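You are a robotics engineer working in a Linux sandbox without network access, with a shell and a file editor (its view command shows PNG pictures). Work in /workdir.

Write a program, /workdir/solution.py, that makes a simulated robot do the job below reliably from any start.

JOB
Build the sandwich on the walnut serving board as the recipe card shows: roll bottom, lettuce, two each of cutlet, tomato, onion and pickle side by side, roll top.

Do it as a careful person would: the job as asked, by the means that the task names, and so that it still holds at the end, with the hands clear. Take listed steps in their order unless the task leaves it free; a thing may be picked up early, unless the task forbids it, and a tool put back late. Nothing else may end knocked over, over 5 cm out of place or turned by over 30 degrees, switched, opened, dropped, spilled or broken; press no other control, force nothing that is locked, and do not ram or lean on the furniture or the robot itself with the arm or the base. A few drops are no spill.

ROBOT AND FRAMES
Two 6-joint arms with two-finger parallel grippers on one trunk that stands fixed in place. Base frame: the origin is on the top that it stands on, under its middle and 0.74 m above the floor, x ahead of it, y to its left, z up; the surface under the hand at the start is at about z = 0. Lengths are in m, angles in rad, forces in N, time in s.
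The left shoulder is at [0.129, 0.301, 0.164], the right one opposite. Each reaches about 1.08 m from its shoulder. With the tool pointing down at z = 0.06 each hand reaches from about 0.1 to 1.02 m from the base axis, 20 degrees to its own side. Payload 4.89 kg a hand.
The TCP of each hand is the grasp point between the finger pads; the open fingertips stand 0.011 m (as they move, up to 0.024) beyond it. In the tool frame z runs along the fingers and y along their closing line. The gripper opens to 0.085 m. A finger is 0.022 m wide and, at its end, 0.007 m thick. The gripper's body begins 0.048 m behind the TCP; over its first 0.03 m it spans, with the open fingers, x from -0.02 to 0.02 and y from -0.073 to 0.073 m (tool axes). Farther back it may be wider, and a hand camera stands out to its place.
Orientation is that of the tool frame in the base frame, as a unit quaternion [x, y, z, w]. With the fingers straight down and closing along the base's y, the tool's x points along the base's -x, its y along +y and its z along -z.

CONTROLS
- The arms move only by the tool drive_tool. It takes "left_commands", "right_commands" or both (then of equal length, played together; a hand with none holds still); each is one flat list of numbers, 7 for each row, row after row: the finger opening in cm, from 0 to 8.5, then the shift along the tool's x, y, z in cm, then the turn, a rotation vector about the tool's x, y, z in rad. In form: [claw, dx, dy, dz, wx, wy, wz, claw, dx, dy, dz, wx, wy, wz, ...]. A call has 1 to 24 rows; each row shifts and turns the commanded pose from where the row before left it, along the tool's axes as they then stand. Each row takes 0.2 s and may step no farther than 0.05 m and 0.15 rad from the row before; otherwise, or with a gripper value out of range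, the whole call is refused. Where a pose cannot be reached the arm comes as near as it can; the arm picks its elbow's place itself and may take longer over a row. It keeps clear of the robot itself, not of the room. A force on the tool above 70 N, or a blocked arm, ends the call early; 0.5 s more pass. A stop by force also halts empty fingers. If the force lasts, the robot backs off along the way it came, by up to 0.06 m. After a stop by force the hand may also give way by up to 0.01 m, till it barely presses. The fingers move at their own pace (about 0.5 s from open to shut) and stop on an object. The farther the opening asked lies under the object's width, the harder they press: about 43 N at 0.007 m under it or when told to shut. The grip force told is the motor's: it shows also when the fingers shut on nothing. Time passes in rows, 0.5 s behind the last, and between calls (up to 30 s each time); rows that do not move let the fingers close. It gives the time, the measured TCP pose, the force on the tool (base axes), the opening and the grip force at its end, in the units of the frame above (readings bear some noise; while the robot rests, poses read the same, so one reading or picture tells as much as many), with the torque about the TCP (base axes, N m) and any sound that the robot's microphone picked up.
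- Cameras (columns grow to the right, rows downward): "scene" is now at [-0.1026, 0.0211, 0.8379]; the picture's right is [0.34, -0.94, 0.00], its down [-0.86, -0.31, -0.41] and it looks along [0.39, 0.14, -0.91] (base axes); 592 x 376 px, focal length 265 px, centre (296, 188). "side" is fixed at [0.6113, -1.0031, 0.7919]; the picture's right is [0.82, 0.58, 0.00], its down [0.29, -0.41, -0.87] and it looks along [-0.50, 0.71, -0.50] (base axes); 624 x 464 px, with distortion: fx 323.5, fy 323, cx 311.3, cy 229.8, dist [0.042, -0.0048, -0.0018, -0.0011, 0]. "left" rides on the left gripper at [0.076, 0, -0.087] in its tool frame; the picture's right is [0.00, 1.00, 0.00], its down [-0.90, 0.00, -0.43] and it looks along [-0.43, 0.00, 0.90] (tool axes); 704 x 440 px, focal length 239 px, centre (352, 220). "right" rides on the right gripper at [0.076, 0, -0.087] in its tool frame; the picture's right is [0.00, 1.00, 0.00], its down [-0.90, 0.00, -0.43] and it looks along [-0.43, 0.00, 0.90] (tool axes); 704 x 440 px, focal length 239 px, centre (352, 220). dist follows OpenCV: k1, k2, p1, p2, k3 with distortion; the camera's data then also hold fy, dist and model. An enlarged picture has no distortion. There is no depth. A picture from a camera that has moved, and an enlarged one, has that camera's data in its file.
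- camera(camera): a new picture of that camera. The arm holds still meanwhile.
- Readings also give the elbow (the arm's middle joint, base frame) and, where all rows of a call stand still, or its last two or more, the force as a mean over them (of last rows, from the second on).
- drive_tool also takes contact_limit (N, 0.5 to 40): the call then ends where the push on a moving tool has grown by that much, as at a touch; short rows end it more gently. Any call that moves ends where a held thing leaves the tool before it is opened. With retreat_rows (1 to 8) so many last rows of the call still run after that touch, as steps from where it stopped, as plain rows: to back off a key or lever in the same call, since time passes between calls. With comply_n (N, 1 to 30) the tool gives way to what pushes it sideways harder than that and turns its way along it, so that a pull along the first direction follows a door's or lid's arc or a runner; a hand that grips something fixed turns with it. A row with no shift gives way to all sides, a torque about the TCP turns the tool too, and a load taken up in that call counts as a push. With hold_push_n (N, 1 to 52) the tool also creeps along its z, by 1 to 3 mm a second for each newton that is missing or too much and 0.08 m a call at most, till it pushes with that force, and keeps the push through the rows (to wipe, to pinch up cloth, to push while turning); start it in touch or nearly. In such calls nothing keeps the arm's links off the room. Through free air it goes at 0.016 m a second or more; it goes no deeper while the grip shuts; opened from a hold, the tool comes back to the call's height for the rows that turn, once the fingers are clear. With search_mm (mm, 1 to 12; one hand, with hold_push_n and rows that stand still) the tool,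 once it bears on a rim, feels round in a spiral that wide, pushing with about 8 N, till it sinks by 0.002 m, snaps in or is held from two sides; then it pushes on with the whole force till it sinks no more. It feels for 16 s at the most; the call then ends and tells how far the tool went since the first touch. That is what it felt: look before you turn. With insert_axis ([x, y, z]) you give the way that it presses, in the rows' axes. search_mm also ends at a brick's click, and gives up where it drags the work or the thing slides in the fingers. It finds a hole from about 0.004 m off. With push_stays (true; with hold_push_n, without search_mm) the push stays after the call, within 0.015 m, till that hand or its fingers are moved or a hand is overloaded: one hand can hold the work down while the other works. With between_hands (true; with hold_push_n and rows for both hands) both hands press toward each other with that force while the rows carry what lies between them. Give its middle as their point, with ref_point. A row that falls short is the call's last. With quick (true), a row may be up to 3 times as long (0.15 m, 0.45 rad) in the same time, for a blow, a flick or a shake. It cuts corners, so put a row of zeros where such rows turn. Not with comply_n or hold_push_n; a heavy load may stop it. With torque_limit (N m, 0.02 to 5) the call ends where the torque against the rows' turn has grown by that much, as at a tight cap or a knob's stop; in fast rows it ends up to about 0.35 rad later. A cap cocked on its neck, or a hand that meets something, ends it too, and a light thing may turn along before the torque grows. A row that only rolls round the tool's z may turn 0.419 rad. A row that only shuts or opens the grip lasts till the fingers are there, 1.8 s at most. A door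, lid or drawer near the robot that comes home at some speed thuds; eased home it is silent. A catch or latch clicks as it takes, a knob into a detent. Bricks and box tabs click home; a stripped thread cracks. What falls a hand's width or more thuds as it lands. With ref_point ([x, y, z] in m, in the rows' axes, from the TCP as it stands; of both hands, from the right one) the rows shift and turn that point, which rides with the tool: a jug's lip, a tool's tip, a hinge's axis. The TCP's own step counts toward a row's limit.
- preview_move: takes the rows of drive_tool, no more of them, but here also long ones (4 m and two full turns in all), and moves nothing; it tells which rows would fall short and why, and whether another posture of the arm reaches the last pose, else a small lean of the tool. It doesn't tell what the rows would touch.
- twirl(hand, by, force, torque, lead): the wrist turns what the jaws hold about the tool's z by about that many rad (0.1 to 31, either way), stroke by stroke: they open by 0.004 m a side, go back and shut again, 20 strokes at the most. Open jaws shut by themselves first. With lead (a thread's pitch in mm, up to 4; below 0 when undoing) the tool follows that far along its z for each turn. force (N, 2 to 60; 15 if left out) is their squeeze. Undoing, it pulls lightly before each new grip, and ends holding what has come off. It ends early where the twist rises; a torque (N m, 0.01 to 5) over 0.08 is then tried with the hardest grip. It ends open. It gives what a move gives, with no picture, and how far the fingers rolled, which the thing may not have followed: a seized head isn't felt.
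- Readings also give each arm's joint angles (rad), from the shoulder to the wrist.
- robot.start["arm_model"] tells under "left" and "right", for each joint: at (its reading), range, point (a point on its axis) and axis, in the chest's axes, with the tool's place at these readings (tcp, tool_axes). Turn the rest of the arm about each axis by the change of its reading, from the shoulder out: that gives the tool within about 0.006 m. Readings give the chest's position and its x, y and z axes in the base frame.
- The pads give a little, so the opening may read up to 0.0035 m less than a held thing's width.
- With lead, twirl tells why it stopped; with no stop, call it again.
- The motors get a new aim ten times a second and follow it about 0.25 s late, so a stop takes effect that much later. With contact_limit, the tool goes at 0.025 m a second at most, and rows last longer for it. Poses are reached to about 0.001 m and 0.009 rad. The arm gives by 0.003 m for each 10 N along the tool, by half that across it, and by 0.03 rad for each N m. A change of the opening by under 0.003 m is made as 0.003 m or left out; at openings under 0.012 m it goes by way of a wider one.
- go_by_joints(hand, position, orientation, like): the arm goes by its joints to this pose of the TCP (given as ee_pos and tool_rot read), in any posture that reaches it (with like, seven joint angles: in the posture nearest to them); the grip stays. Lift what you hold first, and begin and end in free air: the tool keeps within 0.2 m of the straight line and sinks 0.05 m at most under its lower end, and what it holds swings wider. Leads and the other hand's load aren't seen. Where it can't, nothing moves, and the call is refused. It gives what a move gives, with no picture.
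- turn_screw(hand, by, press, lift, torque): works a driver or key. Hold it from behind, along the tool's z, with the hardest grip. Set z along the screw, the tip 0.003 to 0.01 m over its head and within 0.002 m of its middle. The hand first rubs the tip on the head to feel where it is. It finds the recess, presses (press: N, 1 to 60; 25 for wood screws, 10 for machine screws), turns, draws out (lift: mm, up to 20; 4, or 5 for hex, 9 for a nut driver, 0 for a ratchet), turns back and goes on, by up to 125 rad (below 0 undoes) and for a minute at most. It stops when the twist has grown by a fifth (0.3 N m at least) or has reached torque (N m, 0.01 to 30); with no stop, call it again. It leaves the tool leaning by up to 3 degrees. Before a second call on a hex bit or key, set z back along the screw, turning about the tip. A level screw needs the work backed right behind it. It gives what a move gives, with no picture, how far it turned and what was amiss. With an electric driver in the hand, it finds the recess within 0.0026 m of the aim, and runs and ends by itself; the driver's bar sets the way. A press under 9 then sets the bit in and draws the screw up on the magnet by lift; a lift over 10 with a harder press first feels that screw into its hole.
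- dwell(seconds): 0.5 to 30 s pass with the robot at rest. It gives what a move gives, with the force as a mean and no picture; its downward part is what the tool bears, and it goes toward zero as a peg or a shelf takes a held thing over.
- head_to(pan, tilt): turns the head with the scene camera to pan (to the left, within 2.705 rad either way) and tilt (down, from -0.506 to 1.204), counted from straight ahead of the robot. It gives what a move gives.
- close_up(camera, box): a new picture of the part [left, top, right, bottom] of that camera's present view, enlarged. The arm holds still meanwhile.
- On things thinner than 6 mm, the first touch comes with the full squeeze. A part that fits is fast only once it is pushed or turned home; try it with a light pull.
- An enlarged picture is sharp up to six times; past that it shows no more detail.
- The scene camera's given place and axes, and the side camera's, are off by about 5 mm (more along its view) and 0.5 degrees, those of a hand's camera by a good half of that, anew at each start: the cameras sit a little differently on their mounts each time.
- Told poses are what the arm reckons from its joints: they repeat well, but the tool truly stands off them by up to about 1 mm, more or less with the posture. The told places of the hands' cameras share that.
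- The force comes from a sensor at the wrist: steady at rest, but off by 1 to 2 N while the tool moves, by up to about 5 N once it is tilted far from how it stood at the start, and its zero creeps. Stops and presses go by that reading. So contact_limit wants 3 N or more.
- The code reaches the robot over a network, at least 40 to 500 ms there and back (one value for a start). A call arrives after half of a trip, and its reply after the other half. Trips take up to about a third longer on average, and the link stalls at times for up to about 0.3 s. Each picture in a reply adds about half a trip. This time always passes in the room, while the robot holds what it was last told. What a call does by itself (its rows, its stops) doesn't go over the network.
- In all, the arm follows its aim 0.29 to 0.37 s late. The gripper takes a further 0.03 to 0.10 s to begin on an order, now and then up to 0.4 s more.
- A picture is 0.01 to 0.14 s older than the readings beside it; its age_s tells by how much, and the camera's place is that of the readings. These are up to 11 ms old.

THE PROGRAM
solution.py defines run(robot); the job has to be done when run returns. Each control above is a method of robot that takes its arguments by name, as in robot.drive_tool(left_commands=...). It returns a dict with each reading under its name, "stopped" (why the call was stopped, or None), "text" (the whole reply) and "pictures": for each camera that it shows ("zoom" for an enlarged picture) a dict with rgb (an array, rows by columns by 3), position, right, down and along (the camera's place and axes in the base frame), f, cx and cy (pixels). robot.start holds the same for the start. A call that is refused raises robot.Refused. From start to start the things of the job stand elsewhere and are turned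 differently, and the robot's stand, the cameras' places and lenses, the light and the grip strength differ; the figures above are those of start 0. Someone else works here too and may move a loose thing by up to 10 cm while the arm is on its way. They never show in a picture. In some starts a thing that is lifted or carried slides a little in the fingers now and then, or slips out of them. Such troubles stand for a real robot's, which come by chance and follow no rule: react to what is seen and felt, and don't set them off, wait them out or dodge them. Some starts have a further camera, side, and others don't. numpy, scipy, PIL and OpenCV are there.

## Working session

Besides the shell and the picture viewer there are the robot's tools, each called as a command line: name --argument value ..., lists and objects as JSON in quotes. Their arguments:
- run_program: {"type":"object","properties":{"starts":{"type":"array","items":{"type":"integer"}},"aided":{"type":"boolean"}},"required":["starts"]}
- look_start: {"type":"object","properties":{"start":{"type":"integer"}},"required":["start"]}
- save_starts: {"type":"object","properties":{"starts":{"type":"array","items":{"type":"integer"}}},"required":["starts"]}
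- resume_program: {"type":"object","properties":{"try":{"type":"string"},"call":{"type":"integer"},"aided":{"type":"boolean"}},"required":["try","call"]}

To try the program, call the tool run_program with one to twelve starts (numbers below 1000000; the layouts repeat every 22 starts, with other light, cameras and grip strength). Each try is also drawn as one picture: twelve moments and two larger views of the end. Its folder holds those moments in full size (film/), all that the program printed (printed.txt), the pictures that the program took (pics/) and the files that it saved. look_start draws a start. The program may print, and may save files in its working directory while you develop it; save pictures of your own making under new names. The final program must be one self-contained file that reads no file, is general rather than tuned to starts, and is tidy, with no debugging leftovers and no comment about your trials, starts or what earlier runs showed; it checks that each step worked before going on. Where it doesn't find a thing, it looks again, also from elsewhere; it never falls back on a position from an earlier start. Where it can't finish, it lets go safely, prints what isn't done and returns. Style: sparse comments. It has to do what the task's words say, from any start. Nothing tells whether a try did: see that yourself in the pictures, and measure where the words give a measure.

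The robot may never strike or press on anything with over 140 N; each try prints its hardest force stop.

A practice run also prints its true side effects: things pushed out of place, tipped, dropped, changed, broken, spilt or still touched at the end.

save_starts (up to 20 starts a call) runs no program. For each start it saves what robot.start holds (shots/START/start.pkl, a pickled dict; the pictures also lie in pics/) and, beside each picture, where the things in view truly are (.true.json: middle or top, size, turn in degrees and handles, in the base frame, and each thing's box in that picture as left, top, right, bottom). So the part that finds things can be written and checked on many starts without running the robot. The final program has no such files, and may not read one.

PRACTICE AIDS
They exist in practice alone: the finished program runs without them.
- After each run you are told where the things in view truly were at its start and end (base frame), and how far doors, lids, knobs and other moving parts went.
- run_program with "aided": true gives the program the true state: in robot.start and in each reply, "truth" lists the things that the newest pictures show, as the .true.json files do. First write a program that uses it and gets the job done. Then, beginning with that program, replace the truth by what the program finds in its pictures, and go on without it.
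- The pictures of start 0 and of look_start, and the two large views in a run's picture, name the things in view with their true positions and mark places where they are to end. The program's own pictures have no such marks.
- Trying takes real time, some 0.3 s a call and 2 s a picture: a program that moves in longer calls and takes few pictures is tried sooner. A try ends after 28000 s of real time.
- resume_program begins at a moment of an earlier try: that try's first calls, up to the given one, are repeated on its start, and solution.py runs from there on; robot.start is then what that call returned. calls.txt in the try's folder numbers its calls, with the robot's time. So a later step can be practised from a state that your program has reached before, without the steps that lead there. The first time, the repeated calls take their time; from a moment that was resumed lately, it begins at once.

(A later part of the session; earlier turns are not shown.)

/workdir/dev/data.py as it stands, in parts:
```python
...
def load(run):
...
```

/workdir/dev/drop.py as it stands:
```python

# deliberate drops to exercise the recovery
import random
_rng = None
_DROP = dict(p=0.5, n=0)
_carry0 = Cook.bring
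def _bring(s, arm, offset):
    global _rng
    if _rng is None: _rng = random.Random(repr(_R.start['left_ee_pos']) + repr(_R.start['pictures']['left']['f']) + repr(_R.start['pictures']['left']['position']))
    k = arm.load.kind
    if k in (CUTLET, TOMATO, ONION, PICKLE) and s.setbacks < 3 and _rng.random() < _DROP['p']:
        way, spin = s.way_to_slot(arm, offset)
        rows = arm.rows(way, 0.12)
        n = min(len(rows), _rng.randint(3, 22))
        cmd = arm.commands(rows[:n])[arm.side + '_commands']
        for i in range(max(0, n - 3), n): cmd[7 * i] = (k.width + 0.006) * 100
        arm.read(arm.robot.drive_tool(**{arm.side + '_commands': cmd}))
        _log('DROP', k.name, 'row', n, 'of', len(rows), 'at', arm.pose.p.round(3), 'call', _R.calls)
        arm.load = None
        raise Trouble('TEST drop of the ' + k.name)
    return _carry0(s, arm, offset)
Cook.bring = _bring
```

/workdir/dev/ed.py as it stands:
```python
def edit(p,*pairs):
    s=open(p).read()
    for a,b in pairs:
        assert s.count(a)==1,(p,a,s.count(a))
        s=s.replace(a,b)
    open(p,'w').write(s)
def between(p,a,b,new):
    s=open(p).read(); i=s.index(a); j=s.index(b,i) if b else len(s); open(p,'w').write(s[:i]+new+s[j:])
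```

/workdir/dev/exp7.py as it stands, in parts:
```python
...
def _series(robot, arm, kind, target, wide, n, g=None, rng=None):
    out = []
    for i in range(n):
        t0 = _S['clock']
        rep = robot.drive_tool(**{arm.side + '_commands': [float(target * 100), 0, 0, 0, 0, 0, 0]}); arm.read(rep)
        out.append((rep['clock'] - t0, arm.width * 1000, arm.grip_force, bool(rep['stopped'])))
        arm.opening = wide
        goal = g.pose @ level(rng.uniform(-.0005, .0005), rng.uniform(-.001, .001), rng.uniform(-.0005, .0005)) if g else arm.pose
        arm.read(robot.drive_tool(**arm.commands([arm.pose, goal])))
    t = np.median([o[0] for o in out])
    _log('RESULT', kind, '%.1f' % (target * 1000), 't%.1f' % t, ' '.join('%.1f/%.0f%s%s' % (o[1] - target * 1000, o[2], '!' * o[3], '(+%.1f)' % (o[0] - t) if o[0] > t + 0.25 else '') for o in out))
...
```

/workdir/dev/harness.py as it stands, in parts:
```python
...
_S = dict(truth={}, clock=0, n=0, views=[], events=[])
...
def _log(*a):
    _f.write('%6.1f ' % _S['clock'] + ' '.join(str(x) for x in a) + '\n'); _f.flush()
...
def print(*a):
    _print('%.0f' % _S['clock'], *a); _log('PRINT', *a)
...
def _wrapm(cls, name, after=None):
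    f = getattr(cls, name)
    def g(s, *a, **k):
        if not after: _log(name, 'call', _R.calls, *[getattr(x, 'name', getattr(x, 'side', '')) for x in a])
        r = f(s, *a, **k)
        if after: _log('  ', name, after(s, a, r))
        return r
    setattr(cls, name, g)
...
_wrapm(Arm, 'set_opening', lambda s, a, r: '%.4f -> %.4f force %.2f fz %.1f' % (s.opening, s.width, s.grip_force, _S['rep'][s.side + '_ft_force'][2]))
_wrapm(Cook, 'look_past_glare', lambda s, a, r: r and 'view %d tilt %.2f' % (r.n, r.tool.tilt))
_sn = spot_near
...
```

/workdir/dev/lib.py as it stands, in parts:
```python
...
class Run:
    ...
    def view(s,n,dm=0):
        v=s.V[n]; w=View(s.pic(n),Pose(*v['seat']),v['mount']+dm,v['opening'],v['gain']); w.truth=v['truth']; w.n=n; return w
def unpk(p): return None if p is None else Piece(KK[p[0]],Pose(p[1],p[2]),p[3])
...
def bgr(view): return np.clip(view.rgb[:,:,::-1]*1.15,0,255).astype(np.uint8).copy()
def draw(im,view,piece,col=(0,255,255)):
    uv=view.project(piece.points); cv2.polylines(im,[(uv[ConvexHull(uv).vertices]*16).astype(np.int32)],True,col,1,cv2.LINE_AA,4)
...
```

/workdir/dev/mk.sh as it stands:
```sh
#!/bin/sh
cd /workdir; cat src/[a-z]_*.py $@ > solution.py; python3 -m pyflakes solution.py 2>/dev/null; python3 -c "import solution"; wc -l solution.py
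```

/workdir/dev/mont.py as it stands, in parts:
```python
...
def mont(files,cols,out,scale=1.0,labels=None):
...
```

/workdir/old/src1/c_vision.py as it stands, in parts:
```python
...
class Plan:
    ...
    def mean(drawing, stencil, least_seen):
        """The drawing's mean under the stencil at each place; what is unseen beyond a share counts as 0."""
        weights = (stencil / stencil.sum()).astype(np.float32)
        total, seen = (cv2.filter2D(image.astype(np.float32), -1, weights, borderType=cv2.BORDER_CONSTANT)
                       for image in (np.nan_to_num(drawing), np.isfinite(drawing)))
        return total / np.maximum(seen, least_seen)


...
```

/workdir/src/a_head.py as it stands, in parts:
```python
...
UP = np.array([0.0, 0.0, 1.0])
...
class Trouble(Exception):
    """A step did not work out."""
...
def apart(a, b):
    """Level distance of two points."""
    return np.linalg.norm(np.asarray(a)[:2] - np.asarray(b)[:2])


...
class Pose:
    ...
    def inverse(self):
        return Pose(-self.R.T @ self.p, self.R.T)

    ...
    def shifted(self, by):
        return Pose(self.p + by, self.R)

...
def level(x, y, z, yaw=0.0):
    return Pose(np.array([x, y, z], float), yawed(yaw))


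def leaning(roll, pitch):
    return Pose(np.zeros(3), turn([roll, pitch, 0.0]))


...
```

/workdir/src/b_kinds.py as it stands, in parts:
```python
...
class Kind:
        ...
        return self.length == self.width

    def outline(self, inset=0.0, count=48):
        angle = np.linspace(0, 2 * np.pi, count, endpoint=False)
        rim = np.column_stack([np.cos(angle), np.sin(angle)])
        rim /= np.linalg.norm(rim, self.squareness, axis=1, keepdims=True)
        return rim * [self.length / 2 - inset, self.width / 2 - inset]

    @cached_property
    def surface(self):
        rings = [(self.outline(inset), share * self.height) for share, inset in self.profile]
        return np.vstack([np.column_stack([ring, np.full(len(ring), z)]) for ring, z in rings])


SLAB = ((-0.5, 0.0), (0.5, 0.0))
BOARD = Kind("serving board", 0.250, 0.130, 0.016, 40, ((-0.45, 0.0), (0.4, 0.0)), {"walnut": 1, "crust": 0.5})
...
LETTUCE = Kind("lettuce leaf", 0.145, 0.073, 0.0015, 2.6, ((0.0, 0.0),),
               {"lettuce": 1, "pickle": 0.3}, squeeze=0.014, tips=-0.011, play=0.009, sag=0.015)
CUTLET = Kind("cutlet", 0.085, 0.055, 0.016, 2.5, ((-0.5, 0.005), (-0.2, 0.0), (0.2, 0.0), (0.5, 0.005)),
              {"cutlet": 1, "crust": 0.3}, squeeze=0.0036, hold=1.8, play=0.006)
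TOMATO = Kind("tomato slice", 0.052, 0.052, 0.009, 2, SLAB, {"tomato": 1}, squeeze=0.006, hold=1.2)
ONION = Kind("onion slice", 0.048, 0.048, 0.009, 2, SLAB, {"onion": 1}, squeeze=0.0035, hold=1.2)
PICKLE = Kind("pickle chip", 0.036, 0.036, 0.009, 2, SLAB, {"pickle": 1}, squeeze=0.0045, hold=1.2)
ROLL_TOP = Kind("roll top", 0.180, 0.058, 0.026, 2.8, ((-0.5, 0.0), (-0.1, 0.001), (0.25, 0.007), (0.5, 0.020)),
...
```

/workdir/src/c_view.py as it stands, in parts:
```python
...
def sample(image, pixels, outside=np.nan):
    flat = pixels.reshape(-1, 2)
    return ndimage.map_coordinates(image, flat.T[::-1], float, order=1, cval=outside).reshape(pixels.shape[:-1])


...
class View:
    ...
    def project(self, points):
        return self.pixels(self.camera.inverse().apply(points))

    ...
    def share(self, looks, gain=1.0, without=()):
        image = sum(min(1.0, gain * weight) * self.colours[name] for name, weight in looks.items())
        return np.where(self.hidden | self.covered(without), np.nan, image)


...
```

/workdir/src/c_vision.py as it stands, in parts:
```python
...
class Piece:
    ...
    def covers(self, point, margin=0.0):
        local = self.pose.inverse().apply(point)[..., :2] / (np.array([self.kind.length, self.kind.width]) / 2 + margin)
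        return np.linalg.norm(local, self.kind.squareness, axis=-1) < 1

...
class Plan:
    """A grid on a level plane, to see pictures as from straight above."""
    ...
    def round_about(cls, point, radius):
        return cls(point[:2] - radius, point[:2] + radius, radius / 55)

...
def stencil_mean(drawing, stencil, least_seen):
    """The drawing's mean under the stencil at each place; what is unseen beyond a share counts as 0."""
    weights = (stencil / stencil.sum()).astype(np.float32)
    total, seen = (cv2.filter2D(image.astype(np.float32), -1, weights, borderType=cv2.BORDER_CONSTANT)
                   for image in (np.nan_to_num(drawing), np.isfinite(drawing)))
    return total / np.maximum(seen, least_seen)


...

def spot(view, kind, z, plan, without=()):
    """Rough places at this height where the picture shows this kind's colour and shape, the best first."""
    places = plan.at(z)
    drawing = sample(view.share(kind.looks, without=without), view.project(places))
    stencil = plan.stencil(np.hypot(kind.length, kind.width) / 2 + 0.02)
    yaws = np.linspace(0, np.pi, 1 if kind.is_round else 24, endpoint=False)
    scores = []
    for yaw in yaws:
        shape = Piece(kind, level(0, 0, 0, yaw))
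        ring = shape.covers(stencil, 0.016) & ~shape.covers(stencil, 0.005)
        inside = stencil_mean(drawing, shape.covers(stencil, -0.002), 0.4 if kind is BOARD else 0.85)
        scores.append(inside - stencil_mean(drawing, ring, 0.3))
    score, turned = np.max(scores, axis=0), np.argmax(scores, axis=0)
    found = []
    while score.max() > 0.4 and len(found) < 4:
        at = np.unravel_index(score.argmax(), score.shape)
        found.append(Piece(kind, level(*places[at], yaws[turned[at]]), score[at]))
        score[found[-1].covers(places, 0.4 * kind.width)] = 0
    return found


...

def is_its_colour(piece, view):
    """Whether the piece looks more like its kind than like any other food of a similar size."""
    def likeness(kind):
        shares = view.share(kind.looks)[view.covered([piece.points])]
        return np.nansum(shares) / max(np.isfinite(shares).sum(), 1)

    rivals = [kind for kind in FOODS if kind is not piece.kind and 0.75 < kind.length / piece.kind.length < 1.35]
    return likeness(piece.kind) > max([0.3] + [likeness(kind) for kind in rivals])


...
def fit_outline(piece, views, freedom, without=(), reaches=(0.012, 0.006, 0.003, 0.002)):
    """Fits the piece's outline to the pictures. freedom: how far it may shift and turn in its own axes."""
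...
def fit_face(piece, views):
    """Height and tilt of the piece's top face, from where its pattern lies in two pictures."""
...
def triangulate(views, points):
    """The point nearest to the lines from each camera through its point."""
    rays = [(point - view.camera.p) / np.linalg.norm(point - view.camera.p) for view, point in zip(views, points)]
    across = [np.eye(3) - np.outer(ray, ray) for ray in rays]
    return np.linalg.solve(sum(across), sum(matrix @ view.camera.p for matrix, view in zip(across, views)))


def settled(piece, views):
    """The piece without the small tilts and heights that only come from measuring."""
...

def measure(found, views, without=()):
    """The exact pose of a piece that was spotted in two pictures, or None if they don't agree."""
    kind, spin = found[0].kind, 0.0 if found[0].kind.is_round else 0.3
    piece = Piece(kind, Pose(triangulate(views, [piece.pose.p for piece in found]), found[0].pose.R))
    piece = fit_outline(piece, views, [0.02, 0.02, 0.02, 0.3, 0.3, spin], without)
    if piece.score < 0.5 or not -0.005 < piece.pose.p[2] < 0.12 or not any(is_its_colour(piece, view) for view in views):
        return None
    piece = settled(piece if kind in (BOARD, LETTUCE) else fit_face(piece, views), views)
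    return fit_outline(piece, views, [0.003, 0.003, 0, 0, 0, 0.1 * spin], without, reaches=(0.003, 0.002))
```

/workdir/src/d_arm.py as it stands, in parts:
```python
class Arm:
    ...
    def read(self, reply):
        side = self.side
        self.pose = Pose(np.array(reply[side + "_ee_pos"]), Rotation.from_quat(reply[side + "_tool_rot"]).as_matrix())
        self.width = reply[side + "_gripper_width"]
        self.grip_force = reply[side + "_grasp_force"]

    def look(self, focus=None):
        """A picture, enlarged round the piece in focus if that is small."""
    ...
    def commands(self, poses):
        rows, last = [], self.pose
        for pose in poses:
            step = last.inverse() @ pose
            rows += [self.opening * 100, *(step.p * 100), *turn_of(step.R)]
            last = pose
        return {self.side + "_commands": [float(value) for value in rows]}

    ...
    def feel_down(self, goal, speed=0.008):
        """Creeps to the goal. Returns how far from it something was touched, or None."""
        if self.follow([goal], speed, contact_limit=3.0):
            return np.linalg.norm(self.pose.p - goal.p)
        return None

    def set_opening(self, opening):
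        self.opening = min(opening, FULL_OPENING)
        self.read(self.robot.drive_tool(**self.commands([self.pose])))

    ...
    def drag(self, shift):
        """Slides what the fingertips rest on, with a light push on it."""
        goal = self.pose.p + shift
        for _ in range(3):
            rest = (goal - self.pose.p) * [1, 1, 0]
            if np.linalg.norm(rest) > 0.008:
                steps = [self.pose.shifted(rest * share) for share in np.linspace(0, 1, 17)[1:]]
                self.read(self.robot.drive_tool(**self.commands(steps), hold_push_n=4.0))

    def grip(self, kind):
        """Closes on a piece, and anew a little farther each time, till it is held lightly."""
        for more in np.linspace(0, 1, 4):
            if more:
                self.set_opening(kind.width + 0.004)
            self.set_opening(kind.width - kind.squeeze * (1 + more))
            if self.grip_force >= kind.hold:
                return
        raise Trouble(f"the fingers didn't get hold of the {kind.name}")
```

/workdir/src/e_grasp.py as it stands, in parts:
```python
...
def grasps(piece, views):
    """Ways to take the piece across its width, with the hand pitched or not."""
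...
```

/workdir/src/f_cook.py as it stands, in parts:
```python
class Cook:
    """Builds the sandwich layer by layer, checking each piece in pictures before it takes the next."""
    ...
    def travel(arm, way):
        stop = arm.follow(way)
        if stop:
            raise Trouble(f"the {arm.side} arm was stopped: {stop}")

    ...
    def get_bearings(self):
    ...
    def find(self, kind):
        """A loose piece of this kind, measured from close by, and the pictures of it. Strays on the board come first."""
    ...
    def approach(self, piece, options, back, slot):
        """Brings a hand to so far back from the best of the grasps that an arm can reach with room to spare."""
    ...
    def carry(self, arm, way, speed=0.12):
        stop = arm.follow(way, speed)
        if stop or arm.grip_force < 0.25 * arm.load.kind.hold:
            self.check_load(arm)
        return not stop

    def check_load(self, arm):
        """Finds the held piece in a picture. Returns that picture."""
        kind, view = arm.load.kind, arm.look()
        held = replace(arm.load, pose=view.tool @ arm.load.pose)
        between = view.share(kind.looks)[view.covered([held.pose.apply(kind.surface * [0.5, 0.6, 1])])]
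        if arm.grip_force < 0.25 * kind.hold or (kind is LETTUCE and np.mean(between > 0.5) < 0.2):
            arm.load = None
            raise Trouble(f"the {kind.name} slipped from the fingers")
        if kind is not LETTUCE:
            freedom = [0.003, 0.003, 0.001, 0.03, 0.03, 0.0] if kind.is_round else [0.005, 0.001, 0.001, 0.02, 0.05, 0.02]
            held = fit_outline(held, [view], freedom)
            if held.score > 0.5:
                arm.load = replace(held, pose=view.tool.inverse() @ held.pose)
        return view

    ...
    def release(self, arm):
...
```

```bash
cd /workdir && cat > dev/exp8.py <<'EOF'

import random
def _exp(robot):
    cook = Cook(robot); cook.get_bearings()
    rng = random.Random(repr(robot.start['left_ee_pos'])); seen = []
    def close(arm, widths):
        t0 = _S['clock']
        rep = robot.drive_tool(**{arm.side + '_commands': [float(v) for s in widths for v in (s * 100, 0, 0, 0, 0, 0, 0)]}); arm.read(rep)
        return round(rep['clock'] - t0, 2), round(arm.width * 1000, 1), arm.grip_force, int(bool(rep['stopped']))
    for kind, mode in [(ONION, 'A'), (ONION, 'B'), (CUTLET, 'B'), (CUTLET, 'A'), (PICKLE, 'A'), (PICKLE, 'B')]:
        cook.sightings = [s for s in cook.sightings if all(apart(s.pose.p, p) > 0.04 for p in seen)]
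        try:
            piece, views = cook.find(kind)
            if any(apart(piece.pose.p, p) < 0.03 for p in seen) or piece.pose.tilt > 0.1: seen.append(piece.pose.p); continue
            seen.append(piece.pose.p)
            arm, g = cook.approach(piece, grasps(piece, views), UP * (kind.height + 0.014), piece)
        except Trouble as t:
            print(t); continue
        pose = g.pose
        seen1 = fit_outline(piece, [arm.look()], [0.002, 0.002, 0, 0, 0, 0.0], reaches=(0.008, 0.004, 0.003))
        pose = seen1.pose @ piece.pose.inverse() @ g.pose
        cook.travel(arm, [pose.shifted(UP * 0.015)]); arm.feel_down(pose)
        target = {ONION: 0.0457, CUTLET: 0.0525, PICKLE: 0.0330}[kind]
        out = []; low = 0
        for i in range(50 if kind is not PICKLE else 25):
            r = close(arm, [target] if mode == 'A' else [target + 0.0034, target])
            out.append((round(target * 1000, 1),) + r)
            low = low + 1 if r[2] < 0.6 else 0
            if low >= 2: target -= 0.0005; low = 1
            if kind.width - target > 0.007: break
            arm.opening = kind.width + rng.uniform(0.012, 0.018)
            goal = pose @ level(0, rng.uniform(-.001, .001), rng.uniform(-.0005, .0005))
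            arm.read(robot.drive_tool(**arm.commands([arm.pose, goal])))
        _log('RESULT', repr((kind.name, mode, out)))
        cook.release(arm)
_real_run = _exp
EOF
dev/mk.sh dev/harness.py dev/exp8.py; rm -f log.txt
cat > dev/an8.py <<'EOF'
import sys,glob,numpy as np
K={'onion slice':2.0,'cutlet':2.6,'pickle chip':0.55,'tomato slice':0.4}
rows=[]
for f in sorted(glob.glob('runs/'+sys.argv[1]+'_*/log.txt')):
    for l in open(f):
        if 'RESULT' in l:
            k,m,o=eval(l.split('RESULT')[1]); o=np.array(o,float)
            w0=o[:,2]+o[:,3]/K[k]; e=o[:,2]-o[:,0]
            ev=['#%d %.1f/%.0f%s'%(i,e[i],o[i,3],'!'*int(o[i,4])) for i in range(len(o)) if o[i,4] or o[i,3]>6 or e[i]<(-0.6 if k!='pickle chip' else -2.5)]
            st=['#%d'%i for i in range(1,len(o)) if o[i,0]!=o[i-1,0]]
            rows.append('%-11s %s %-8s n%2d f %.1f..%.1f w0 %.1f->%.1f steps %s ev %s'%(k,m,f.split('_')[1][:-8],len(o),*np.percentile(o[:8,3],[20,80]),np.median(w0[:3]),np.median(w0[-3:]),' '.join(st),' '.join(ev)))
print('\n'.join(r[:230] for r in sorted(rows)))
EOF
```

```text
1417 solution.py
```

run_program --starts '[15,10,1,7,4,11]' --aided true

```text
start 15: the program ran to its end; ended at 1029 s after 622 calls; force stops 0; side effects: none; picture: runs/029_start15/film.png
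truly, at the start (base frame, m): roll bottom middle [0.415, 0.493, 0.01], turned 164.0 degrees; lettuce leaf middle [0.481, -0.178, 0.019], its own corners [[0.447, -0.121, 0.017], [0.458, -0.237, 0.018], [0.513, -0.232, 0.018], [0.504, -0.117, 0.017]], 100% lying open; fried cutlet middle [0.255, 0.232, 0.021], turned 82.0 degrees; fried cutlet middle [0.485, 0.178, 0.008], turned 179.0 degrees; tomato slice middle [0.248, -0.153, 0.011], turned -90.0 degrees; tomato slice middle [0.336, 0.113, 0.005], turned -77.0 degrees; red onion slice middle [0.148, 0.036, 0.005], turned 23.0 degrees; red onion slice middle [0.338, -0.175, 0.011], turned -173.0 degrees; pickle chip middle [0.121, -0.277, 0.005], turned 179.0 degrees; pickle chip middle [0.52, -0.347, 0.005], turned 147.0 degrees; roll top middle [0.26, 0.387, 0.013], turned 1.0 degrees; walnut serving board middle [0.356, -0.019, 0.008], turned 6.0 degrees; upturned relish dish middle [0.481, -0.178, 0.01], turned -85.0 degrees; recipe card middle [0.644, 0.092, 0.133], turned -85.0 degrees; small draining rack middle [0.285, 0.263, 0.007], turned -97.0 degrees; white prep mat middle [0.29, -0.225, 0.003], turned -90.0 degrees
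truly, at the end (base frame, m): roll bottom middle [0.415, 0.493, 0.01], turned 164.0 degrees; lettuce leaf middle [0.481, -0.178, 0.019], its own corners [[0.447, -0.121, 0.017], [0.458, -0.237, 0.018], [0.513, -0.232, 0.018], [0.504, -0.117, 0.017]], 100% lying open; fried cutlet middle [0.254, 0.233, 0.021], turned 82.0 degrees; fried cutlet middle [0.485, 0.179, 0.008], turned 177.0 degrees; tomato slice middle [0.248, -0.153, 0.011], turned -90.0 degrees; tomato slice middle [0.336, 0.113, 0.005], turned -77.0 degrees; red onion slice middle [0.146, 0.038, 0.005], turned 21.0 degrees; red onion slice middle [0.337, -0.176, 0.011], turned -174.0 degrees; pickle chip middle [0.52, -0.348, 0.005], turned 147.0 degrees; roll top middle [0.26, 0.387, 0.013], turned 1.0 degrees; walnut serving board middle [0.356, -0.019, 0.008], turned 6.0 degrees; white prep mat middle [0.29, -0.225, 0.003], turned -90.0 degrees

start 10: the program ran to its end; ended at 869 s after 613 calls; force stops 0; side effects: none; picture: runs/029_start10/film.png
truly, at the start (base frame, m): roll bottom middle [0.361, 0.528, 0.01], turned 35.0 degrees; lettuce leaf middle [0.46, -0.179, 0.019], its own corners [[0.432, -0.12, 0.017], [0.432, -0.236, 0.018], [0.487, -0.236, 0.018], [0.489, -0.12, 0.017]], 100% lying open; fried cutlet middle [0.252, 0.201, 0.021], turned 150.0 degrees; fried cutlet middle [0.409, 0.255, 0.021], turned 99.0 degrees; tomato slice middle [0.156, 0.076, 0.005], turned -133.0 degrees; tomato slice middle [0.156, -0.024, 0.005], turned -59.0 degrees; red onion slice middle [0.237, -0.284, 0.011], turned -87.0 degrees; red onion slice middle [0.31, -0.185, 0.011], turned 36.0 degrees; pickle chip middle [0.059, -0.093, 0.005], turned 84.0 degrees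; pickle chip middle [0.117, -0.236, 0.005], turned 44.0 degrees; roll top middle [0.312, 0.356, 0.013], turned -5.0 degrees; walnut serving board middle [0.334, 0.05, 0.008], turned -86.0 degrees; recipe card middle [0.63, 0.004, 0.133], turned -81.0 degrees; white prep mat middle [0.276, -0.219, 0.003], turned -89.0 degrees
truly, at the end (base frame, m): roll bottom middle [0.361, 0.528, 0.01], turned 35.0 degrees; lettuce leaf middle [0.46, -0.179, 0.019], its own corners [[0.432, -0.12, 0.017], [0.432, -0.236, 0.018], [0.487, -0.236, 0.018], [0.489, -0.12, 0.017]], 100% lying open; fried cutlet middle [0.248, 0.193, 0.016], turned 149.0 degrees; fried cutlet middle [0.403, 0.256, 0.021], turned 94.0 degrees; tomato slice middle [0.156, 0.076, 0.005], turned -133.0 degrees; tomato slice middle [0.156, -0.024, 0.005], turned -59.0 degrees; red onion slice middle [0.235, -0.286, 0.011], turned -84.0 degrees; red onion slice middle [0.308, -0.184, 0.011], turned 34.0 degrees; pickle chip middle [0.059, -0.094, 0.005], turned 86.0 degrees; pickle chip middle [0.116, -0.239, 0.005], turned 48.0 degrees; roll top middle [0.312, 0.356, 0.013], turned -5.0 degrees; walnut serving board middle [0.336, 0.048, 0.008], turned -87.0 degrees; white prep mat middle [0.276, -0.219, 0.003], turned -89.0 degrees; upturned relish dish middle [0.46, -0.179, 0.01], turned -90.0 degrees; small draining rack middle [0.307, 0.26, 0.007], turned -89.0 degrees

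start 1: the program ran to its end; ended at 919 s after 619 calls; force stops 0; side effects: none; picture: runs/029_start1/film.png
truly, at the start (base frame, m): roll bottom middle [0.251, 0.513, 0.01], turned 2.0 degrees; lettuce leaf middle [0.487, -0.191, 0.019], its own corners [[0.481, -0.126, 0.017], [0.442, -0.235, 0.018], [0.493, -0.254, 0.018], [0.534, -0.145, 0.017]], 100% lying open; fried cutlet middle [0.212, 0.226, 0.021], turned -111.0 degrees; fried cutlet middle [0.478, 0.216, 0.008], turned 8.0 degrees; tomato slice middle [0.278, -0.277, 0.011], turned 179.0 degrees; tomato slice middle [0.195, 0.111, 0.005], turned 64.0 degrees; red onion slice middle [0.235, -0.385, 0.005], turned -167.0 degrees; red onion slice middle [0.492, 0.046, 0.005], turned -46.0 degrees; pickle chip middle [0.213, -0.008, 0.005], turned 140.0 degrees; pickle chip middle [0.341, -0.252, 0.011], turned -177.0 degrees; roll top middle [0.319, 0.385, 0.013], turned 4.0 degrees; walnut serving board middle [0.339, 0.043, 0.008], turned -94.0 degrees; upturned relish dish middle [0.487, -0.191, 0.01], turned -110.0 degrees; recipe card middle [0.65, 0.067, 0.133], turned -89.0 degrees; small draining rack middle [0.301, 0.264, 0.007], turned -88.0 degrees; white prep mat middle [0.29, -0.225, 0.003], turned -90.0 degrees
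truly, at the end (base frame, m): roll bottom middle [0.251, 0.513, 0.01], turned 2.0 degrees; lettuce leaf middle [0.487, -0.191, 0.019], its own corners [[0.481, -0.126, 0.017], [0.442, -0.235, 0.018], [0.493, -0.254, 0.018], [0.534, -0.145, 0.017]], 100% lying open; fried cutlet middle [0.21, 0.227, 0.021], turned -111.0 degrees; fried cutlet middle [0.477, 0.216, 0.008], turned 5.0 degrees; tomato slice middle [0.278, -0.277, 0.011], turned 179.0 degrees; tomato slice middle [0.195, 0.111, 0.005], turned 64.0 degrees; red onion slice middle [0.229, -0.385, 0.005], turned -170.0 degrees; red onion slice middle [0.493, 0.048, 0.005], turned -51.0 degrees; pickle chip middle [0.212, -0.008, 0.005], turned 143.0 degrees; pickle chip middle [0.342, -0.251, 0.011], turned -170.0 degrees; roll top middle [0.319, 0.385, 0.013], turned 4.0 degrees; walnut serving board middle [0.339, 0.043, 0.008], turned -94.0 degrees; white prep mat middle [0.29, -0.225, 0.003], turned -90.0 degrees; upturned relish dish middle [0.487, -0.191, 0.01], turned -110.0 degrees; recipe card middle [0.65, 0.067, 0.133], turned -89.0 degrees

start 7: the program ran to its end; ended at 840 s after 614 calls; force stops 0; side effects: none; picture: runs/029_start7/film.png
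truly, at the start (base frame, m): roll bottom middle [0.186, 0.626, 0.01], turned 95.0 degrees; lettuce leaf middle [0.425, -0.076, 0.019], its own corners [[0.384, -0.026, 0.017], [0.412, -0.138, 0.018], [0.465, -0.126, 0.018], [0.44, -0.013, 0.017]], 100% lying open; fried cutlet middle [0.268, 0.335, 0.021], turned -124.0 degrees; fried cutlet middle [0.391, 0.331, 0.021], turned 162.0 degrees; tomato slice middle [0.166, -0.049, 0.008], turned -34.0 degrees; tomato slice middle [0.471, 0.069, 0.005], turned -67.0 degrees; red onion slice middle [0.175, -0.322, 0.005], turned 89.0 degrees; red onion slice middle [0.212, 0.091, 0.005], turned 58.0 degrees; pickle chip middle [0.317, -0.19, 0.011], turned -168.0 degrees; pickle chip middle [0.071, -0.096, 0.005], turned -42.0 degrees; roll top middle [0.325, 0.463, 0.013], turned 0.0 degrees; walnut serving board middle [0.35, 0.15, 0.008], turned -90.0 degrees; upturned relish dish middle [0.425, -0.076, 0.01], turned -77.0 degrees; small draining rack middle [0.322, 0.361, 0.007], turned -94.0 degrees; recipe card middle [0.655, 0.113, 0.133], turned -87.0 degrees; white prep mat middle [0.256, -0.129, 0.003], turned -99.0 degrees
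truly, at the end (base frame, m): roll bottom middle [0.186, 0.626, 0.01], turned 95.0 degrees; lettuce leaf middle [0.425, -0.076, 0.019], its own corners [[0.384, -0.026, 0.017], [0.412, -0.138, 0.018], [0.465, -0.126, 0.018], [0.44, -0.013, 0.017]], 100% lying open; fried cutlet middle [0.268, 0.335, 0.021], turned -124.0 degrees; fried cutlet middle [0.393, 0.331, 0.021], turned 160.0 degrees; tomato slice middle [0.166, -0.049, 0.008], turned -34.0 degrees; tomato slice middle [0.471, 0.069, 0.005], turned -67.0 degrees; red onion slice middle [0.17, -0.324, 0.005], turned 90.0 degrees; red onion slice middle [0.212, 0.091, 0.005], turned 53.0 degrees; pickle chip middle [0.317, -0.188, 0.011], turned -174.0 degrees; pickle chip middle [0.07, -0.096, 0.005], turned -39.0 degrees; roll top middle [0.325, 0.463, 0.013], turned 0.0 degrees; walnut serving board middle [0.35, 0.15, 0.008], turned -90.0 degrees; white prep mat middle [0.256, -0.129, 0.003], turned -99.0 degrees; upturned relish dish middle [0.425, -0.076, 0.01], turned -77.0 degrees

start 4: the program ran to its end; ended at 560 s after 412 calls; force stops 0; side effects: none; picture: runs/029_start4/film.png
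truly, at the start (base frame, m): roll bottom middle [0.41, 0.413, 0.01], turned 156.0 degrees; lettuce leaf middle [0.442, -0.26, 0.019], its own corners [[0.416, -0.2, 0.017], [0.413, -0.316, 0.018], [0.467, -0.318, 0.018], [0.472, -0.202, 0.017]], 100% lying open; fried cutlet middle [0.122, 0.145, 0.015], turned 88.0 degrees; fried cutlet middle [0.355, 0.142, 0.02], turned 92.0 degrees; tomato slice middle [0.245, -0.374, 0.011], turned -83.0 degrees; tomato slice middle [0.31, -0.302, 0.011], turned 88.0 degrees; red onion slice middle [0.266, -0.544, 0.005], turned -103.0 degrees; red onion slice middle [0.179, -0.119, 0.005], turned 180.0 degrees; pickle chip middle [0.176, -0.362, 0.011], turned -124.0 degrees; pickle chip middle [0.369, -0.402, 0.005], turned 125.0 degrees; roll top middle [0.336, 0.286, 0.013], turned 175.0 degrees; walnut serving board middle [0.375, -0.031, 0.008], turned -93.0 degrees; recipe card middle [0.647, 0.015, 0.133], turned -91.0 degrees; small draining rack middle [0.249, 0.158, 0.007], turned -93.0 degrees
truly, at the end (base frame, m): roll bottom middle [0.41, 0.413, 0.01], turned 156.0 degrees; lettuce leaf middle [0.442, -0.26, 0.019], its own corners [[0.416, -0.2, 0.017], [0.413, -0.316, 0.018], [0.467, -0.318, 0.018], [0.472, -0.202, 0.017]], 100% lying open; fried cutlet middle [0.122, 0.145, 0.015], turned 88.0 degrees; fried cutlet middle [0.355, 0.142, 0.02], turned 92.0 degrees; tomato slice middle [0.245, -0.374, 0.011], turned -83.0 degrees; tomato slice middle [0.31, -0.302, 0.011], turned 88.0 degrees; red onion slice middle [0.262, -0.542, 0.005], turned -108.0 degrees; red onion slice middle [0.179, -0.119, 0.005], turned 180.0 degrees; pickle chip middle [0.174, -0.362, 0.011], turned -122.0 degrees; pickle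 chip middle [0.368, -0.403, 0.005], turned 120.0 degrees; roll top middle [0.336, 0.286, 0.013], turned 175.0 degrees; walnut serving board middle [0.375, -0.031, 0.008], turned -93.0 degrees; white prep mat middle [0.233, -0.344, 0.003], turned -90.0 degrees; upturned relish dish middle [0.442, -0.26, 0.01], turned -92.0 degrees; fork cup middle [0.17, 1.025, 0.043], turned -90.0 degrees

start 11: the program ran to its end; ended at 782 s after 635 calls; force stops 0; side effects: none; picture: runs/029_start11/film.png
truly, at the start (base frame, m): roll bottom middle [0.289, 0.562, 0.01], turned -2.0 degrees; lettuce leaf middle [0.429, -0.174, 0.019], its own corners [[0.402, -0.115, 0.017], [0.401, -0.231, 0.018], [0.455, -0.232, 0.018], [0.459, -0.116, 0.017]], 100% lying open; fried cutlet middle [0.215, 0.223, 0.021], turned 24.0 degrees; fried cutlet middle [0.345, 0.26, 0.021], turned -121.0 degrees; tomato slice middle [0.27, -0.297, 0.011], turned -84.0 degrees; tomato slice middle [0.223, -0.064, 0.005], turned 95.0 degrees; red onion slice middle [0.092, -0.18, 0.005], turned 12.0 degrees; red onion slice middle [0.233, 0.023, 0.005], turned -142.0 degrees; pickle chip middle [0.422, -0.392, 0.005], turned -54.0 degrees; pickle chip middle [0.255, -0.381, 0.005], turned -175.0 degrees; roll top middle [0.42, 0.389, 0.013], turned 28.0 degrees; walnut serving board middle [0.349, 0.043, 0.008], turned -90.0 degrees; recipe card middle [0.63, 0.109, 0.133], turned -89.0 degrees; upturned relish dish middle [0.429, -0.174, 0.01], turned -91.0 degrees; white prep mat middle [0.29, -0.225, 0.003], turned -90.0 degrees; small draining rack middle [0.274, 0.25, 0.007], turned -88.0 degrees
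truly, at the end (base frame, m): roll bottom middle [0.289, 0.562, 0.01], turned -2.0 degrees; lettuce leaf middle [0.429, -0.174, 0.019], its own corners [[0.402, -0.115, 0.017], [0.401, -0.231, 0.018], [0.455, -0.232, 0.018], [0.459, -0.116, 0.017]], 100% lying open; fried cutlet middle [0.214, 0.224, 0.021], turned 24.0 degrees; fried cutlet middle [0.344, 0.261, 0.021], turned -124.0 degrees; tomato slice middle [0.27, -0.297, 0.011], turned -84.0 degrees; tomato slice middle [0.223, -0.064, 0.005], turned 95.0 degrees; red onion slice middle [0.092, -0.183, 0.005], turned 15.0 degrees; red onion slice middle [0.233, 0.023, 0.005], turned -144.0 degrees; pickle chip middle [0.422, -0.393, 0.005], turned -60.0 degrees; pickle chip middle [0.252, -0.381, 0.005], turned -172.0 degrees; roll top middle [0.42, 0.389, 0.013], turned 28.0 degrees; walnut serving board middle [0.349, 0.043, 0.008], turned -90.0 degrees; white prep mat middle [0.29, -0.225, 0.003], turned -90.0 degrees; upturned relish dish middle [0.429, -0.174, 0.01], turned -91.0 degrees
```

```bash
cd /workdir && python3 dev/an8.py 029
```

```text
cutlet      A start1   n50 f 0.7..1.6 w0 53.9->53.7 steps  ev 
cutlet      A start10  n50 f 1.0..1.9 w0 53.7->53.7 steps  ev 
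cutlet      A start11  n50 f 0.6..1.8 w0 54.0->53.9 steps  ev #1 2.2/0!
cutlet      A start15  n50 f 1.0..3.3 w0 53.7->53.7 steps  ev 
cutlet      A start7   n50 f 0.6..1.7 w0 53.8->53.8 steps  ev #1 0.7/0! #21 0.7/1! #46 0.7/1!
cutlet      B start1   n50 f 0.8..1.7 w0 53.8->54.0 steps  ev #3 2.2/0! #10 2.2/0! #11 0.0/4! #34 2.2/0! #45 3.2/0! #47 2.2/0!
cutlet      B start10  n50 f 0.7..1.6 w0 53.8->52.5 steps #13 #14 ev #16 -0.7/4 #24 -0.7/4
cutlet      B start11  n50 f 1.2..2.1 w0 54.0->53.9 steps  ev #13 0.7/1! #16 0.7/1!
cutlet      B start15  n50 f 1.4..1.9 w0 53.5->53.9 steps  ev 
cutlet      B start7   n50 f 0.4..1.8 w0 53.7->53.7 steps #10 #23 ev #1 0.7/1! #2 0.7/1! #4 2.7/0! #5 0.7/2! #6 0.7/0! #8 2.3/0! #9 2.3/0! #16 2.8/0! #17 0.8/2! #18 1.2/0! #20 0.8/2! #21 2.8/0! #22 2.8/0!
onion slice A start1   n50 f 0.8..1.5 w0 46.8->46.6 steps #33 ev 
onion slice A start10  n50 f 0.9..1.6 w0 47.5->47.1 steps  ev #0 0.8/1! #10 1.9/0! #42 -0.6/5
onion slice A start11  n50 f 0.2..1.2 w0 46.4->46.4 steps #2 ev #0 0.3/0! #3 1.9/0!
onion slice A start15  n50 f 1.0..1.7 w0 47.1->46.8 steps #12 ev #12 1.2/1! #23 1.2/1! #25 0.8/1! #32 0.8/1!
onion slice A start4   n50 f 1.0..2.0 w0 47.0->46.6 steps #40 ev #35 -0.9/5
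onion slice A start7   n50 f 0.7..1.8 w0 47.1->46.6 steps  ev 
onion slice B start1   n50 f 0.8..2.7 w0 47.2->46.4 steps #4 ev #2 2.6/0! #3 1.0/0! #15 -1.7/19 #17 0.9/0! #19 2.5/0! #20 0.9/1! #22 0.9/0! #24 0.9/0! #28 0.9/1! #30 0.9/1! #32 0.9/0! #36 2.0/0! #37 0.9/1! #42 2.5/0! #44 0.9/0! #4
onion slice B start10  n50 f 0.8..1.7 w0 47.3->46.1 steps #36 ev #39 -0.1/0!
onion slice B start11  n50 f 0.7..1.5 w0 47.1->46.9 steps  ev 
onion slice B start15  n50 f 0.8..1.4 w0 46.9->46.7 steps  ev 
onion slice B start4   n50 f 0.8..1.6 w0 46.7->47.0 steps  ev 
onion slice B start7   n50 f 0.4..2.0 w0 47.8->52.2 steps #27 ev #0 2.7/0! #3 1.1/1! #5 -1.7/16 #7 2.7/0! #9 0.7/0! #11 2.7/0! #13 0.7/2! #14 1.1/0! #17 1.1/0! #19 0.7/2! #20 0.7/2! #21 2.7/0! #23 1.1/1! #25 2.7/0! #26 2.7/0! #29 
pickle chip A start1   n25 f 0.1..1.0 w0 35.0->34.1 steps #12 #15 ev #2 0.6/0! #4 0.3/0! #7 0.3/0! #10 0.9/0! #11 1.4/0! #13 1.4/0! #14 0.8/0! #19 1.3/1! #21 0.8/1!
pickle chip A start10  n25 f 0.1..1.0 w0 33.5->34.8 steps #2 ev #0 0.3/0! #1 0.3/0! #4 0.4/0!
pickle chip A start11  n25 f 0.5..1.0 w0 35.2->35.4 steps  ev #1 0.3/0!
pickle chip A start15  n25 f 1.0..1.7 w0 34.7->34.8 steps #22 ev #3 -2.6/4 #13 -2.6/3 #20 0.5/0!
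pickle chip A start4   n25 f 1.0..1.6 w0 35.7->33.7 steps #10 #11 ev #8 -0.7/0!
pickle chip A start7   n25 f 1.0..1.8 w0 35.0->35.6 steps  ev #14 0.6/2! #15 0.6/0! #16 0.6/1! #17 2.6/0! #19 2.6/0! #21 -0.2/0!
pickle chip B start1   n25 f 1.3..1.7 w0 34.8->33.5 steps #23 ev #19 0.6/0! #21 0.3/0! #22 0.3/0! #24 0.3/0!
pickle chip B start10  n25 f 0.5..1.6 w0 35.8->35.5 steps  ev #4 0.6/0! #6 0.9/0!
pickle chip B start11  n25 f 1.6..2.3 w0 36.2->37.6 steps  ev 
pickle chip B start15  n25 f 0.5..4.9 w0 35.1->35.2 steps  ev #6 -1.8/7
pickle chip B start4   n25 f 0.6..1.9 w0 36.1->35.4 steps #22 ev #2 -0.2/0!
pickle chip B start7   n25 f 1.4..1.9 w0 36.3->35.6 steps  ev #7 1.8/0! #9 0.6/2! #10 2.6/0! #12 2.6/0! #16 0.6/1! #18 0.6/1! #20 0.6/1! #21 0.6/0! #23 0.6/1!
```

```bash
cd /workdir && cat > /tmp/e.py <<'EOF'
exec(open('dev/ed.py').read())
edit('src/b_kinds.py', ("squeeze=0.0036, hold=1.8", "squeeze=0.0025, hold=1.0"), ("squeeze=0.006, hold=1.2", "squeeze=0.0045, hold=0.75"),
 ("squeeze=0.0035, hold=1.2", "squeeze=0.0023, hold=0.75"), ("squeeze=0.0045, hold=1.2", "squeeze=0.003, hold=0.7"))
between('src/d_arm.py', '    def grip(self, kind):', None, '''    def holds_with(self, force):
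        """Whether the grip has this force; where one reading leaves a doubt, by the mean of four."""
        readings = [self.grip_force]
        while len(readings) < 4 and abs(np.mean(readings) - force) < 0.7 / len(readings):
            self.read(self.robot.dwell(seconds=0.5))
            readings.append(self.grip_force)
        return np.mean(readings) >= force

    def grip(self, kind):
        """Closes on a piece, and anew a little farther each time, till it is held lightly."""
        wide = self.opening
        for more in (0.0, 0.1, 0.2, 0.35, 0.55, 0.8, 1.2):
            if more:
                self.set_opening(wide)
            self.set_opening(kind.width - kind.squeeze * (1 + more))
            if not kind.hold or self.holds_with(kind.hold):
                return
        raise Trouble(f"the fingers didn't get hold of the {kind.name}")


''')
edit('src/f_cook.py', ("if stop or arm.grip_force < 0.25 * arm.load.kind.hold:", "if stop or arm.grip_force < 0.4 * arm.load.kind.hold:"),
 ("        if arm.grip_force < 0.25 * kind.hold or (kind is LETTUCE and np.mean(between > 0.5) < 0.2):\n",
  "        if not (np.mean(between > 0.5) > 0.2 if kind is LETTUCE else arm.holds_with(0.25)):\n"),
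 ("        for _ in range(3):\n            way, spin", "        for _ in range(5):\n            way, spin"))
edit('dev/harness.py', ("_wrapm(Cook, 'look_past_glare'", "_wrapm(Arm, 'holds_with', lambda s, a, r: '%s %s last %.1f' % (a[0], r, s.grip_force))\n_wrapm(Cook, 'look_past_glare'"))
EOF
python3 /tmp/e.py; sed -n '/def drag/,$p' src/d_arm.py; cat dev/drop.py | head -5
```

```text
    def drag(self, shift):
        """Slides what the fingertips rest on, with a light push on it."""
        goal = self.pose.p + shift
        for _ in range(3):
            rest = (goal - self.pose.p) * [1, 1, 0]
            if np.linalg.norm(rest) > 0.008:
                steps = [self.pose.shifted(rest * share) for share in np.linspace(0, 1, 17)[1:]]
                self.read(self.robot.drive_tool(**self.commands(steps), hold_push_n=4.0))

    def holds_with(self, force):
        """Whether the grip has this force; where one reading leaves a doubt, by the mean of four."""
        readings = [self.grip_force]
        while len(readings) < 4 and abs(np.mean(readings) - force) < 0.7 / len(readings):
            self.read(self.robot.dwell(seconds=0.5))
            readings.append(self.grip_force)
        return np.mean(readings) >= force

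    def grip(self, kind):
        """Closes on a piece, and anew a little farther each time, till it is held lightly."""
        wide = self.opening
        for more in (0.0, 0.1, 0.2, 0.35, 0.55, 0.8, 1.2):
            if more:
                self.set_opening(wide)
            self.set_opening(kind.width - kind.squeeze * (1 + more))
            if not kind.hold or self.holds_with(kind.hold):
                return
        raise Trouble(f"the fingers didn't get hold of the {kind.name}")



# deliberate drops to exercise the recovery
import random
_rng = None
_DROP = dict(p=0.5, n=0)
```

```bash
cd /workdir && cat > /tmp/e.py <<'EOF'
exec(open('dev/ed.py').read())
edit('src/b_kinds.py', ('''    def outline(self, inset''', '''    @cached_property
    def on_edge(self):
        """Its shape from above when it stands steeply."""
        return replace(self, width=1.6 * self.height)

    def outline(self, inset'''))
between('src/c_vision.py', 'def spot(', 'def is_its_colour', '''def spot(view, kind, z, plan, without=(), steep=False):
    """Rough places at this height where the picture shows this kind's colour and shape, the best first."""
    places = plan.at(z)
    drawing = sample(view.share(kind.looks, without=without), view.project(places))
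    stencil = plan.stencil(np.hypot(kind.length, kind.width) / 2 + 0.02)
    shapes = [Piece(form, level(0, 0, 0, yaw)) for form in [kind] + [kind.on_edge] * steep
              for yaw in np.linspace(0, np.pi, 1 if form.is_round else 24, endpoint=False)]
    scores = []
    for shape in shapes:
        ring = shape.covers(stencil, 0.016) & ~shape.covers(stencil, 0.005)
        inside = stencil_mean(drawing, shape.covers(stencil, -0.002), 0.4 if kind is BOARD else 0.85)
        scores.append(inside - stencil_mean(drawing, ring, 0.3))
    score, best = np.max(scores, axis=0), np.argmax(scores, axis=0)
    found = []
    while score.max() > 0.4 and len(found) < 4:
        at = np.unravel_index(score.argmax(), score.shape)
        found.append(Piece(kind, shapes[best[at]].pose.shifted(places[at]), score[at]))
        score[found[-1].covers(places, 0.4 * kind.width)] = 0
    return found


def spot_near(view, guess, without=(), steep=False):
    """The place nearest to the guess where the picture shows such a piece, or None."""
    plan = Plan.round_about(guess.pose.p, guess.kind.length / 2 + 0.06)
    return min(spot(view, guess.kind, guess.pose.p[2], plan, without, steep), default=None,
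               key=lambda piece: apart(piece.pose.p, guess.pose.p))


''')
between('src/c_vision.py', 'def measure(', None, '''def fit_leaning(piece, views, without):
    """The best fit of the outline from many steep attitudes."""
    freedom = [0.02, 0.02, 0.02, 0.4, 0.4, 0.0 if piece.kind.is_round else 0.3]
    fits = []
    for tilt, way in product((0.7, 1.25), np.arange(8) * np.pi / 4):
        start = replace(piece, pose=piece.pose @ leaning(tilt * np.cos(way), tilt * np.sin(way)))
        fits.append(fit_outline(start, views, freedom, without))
    best = fit_outline(max(fits, key=lambda fit: fit.score), views, freedom, without)
    return best if best.pose.R[2, 2] > 0 else replace(best, pose=best.pose @ leaning(np.pi, 0))


def measure(found, views, without=(), steep=False):
    """The exact pose of a piece that was spotted in two pictures, or None if they don't agree."""
    kind, spin = found[0].kind, 0.0 if found[0].kind.is_round else 0.3
    rough = Piece(kind, Pose(triangulate(views, [piece.pose.p for piece in found]), found[0].pose.R))
    piece = fit_outline(rough, views, [0.02, 0.02, 0.02, 0.3, 0.3, spin], without)
    if steep and piece.score < 0.85:
        piece = max(piece, fit_leaning(rough, views, without), key=lambda fit: fit.score - 0.05 * fit.pose.tilt)
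    if piece.score < 0.5 or not -0.005 < piece.pose.p[2] < 0.12 or not any(is_its_colour(piece, view) for view in views):
        return None
    if piece.pose.tilt > 0.65:
        return piece
    piece = settled(piece if kind in (BOARD, LETTUCE) else fit_face(piece, views), views)
    return fit_outline(piece, views, [0.003, 0.003, 0, 0, 0, 0.1 * spin], without, reaches=(0.003, 0.002))


''')
EOF
python3 /tmp/e.py; cat > dev/t6.py <<'EOF'
exec(open('/workdir/dev/lib.py').read())
R=Run('/workdir/runs/025_start20'); vs=[R.view(63),R.view(65)]
first=[unpk(e['r']) for e in R.events if e['views']==[60,61] and e['r'][0]=='cutlet' and e['r'][3]>.5][0]
g=Piece(CUTLET,level(0.386,0.069,0.024))
t0=time.time()
f=[spot_near(v,g,[first.points],True) for v in vs]; print([(p.pose.p.round(3),round(p.score,2),p.pose.yaw) for p in f])
p=measure(f,vs,[first.points],True); print(p.pose.p,np.degrees(p.pose.tilt),p.score,time.time()-t0)
print([ (t['centre'],t.get('tilt')) for t in vs[0].truth if 'cutlet' in t['name']])
ims=[]
for v in vs+[R.view(60),R.view(61)]:
    im=bgr(v); draw(im,v,p); ims.append(im)
mont(ims,2,'/workdir/dev/m1.png',0.7,[1,2,3,4])
for n in (60,61):
    print([(q.pose.p.round(3),round(q.score,2)) for z in (0.045,0.024) for q in spot(R.view(n),CUTLET,z,Plan.round_about(np.array([.35,0]),.2),[first.points],True)])
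EOF
python3 dev/t6.py
```

```text
Traceback (most recent call last):
  File "/workdir/dev/t6.py", line 1, in <module>
    exec(open('/workdir/dev/lib.py').read())
    ~~~~^^^^^^^^^^^^^^^^^^^^^^^^^^^^^^^^^^^^
  File "<string>", line 37, in <module>
IndexError: list index out of range
```

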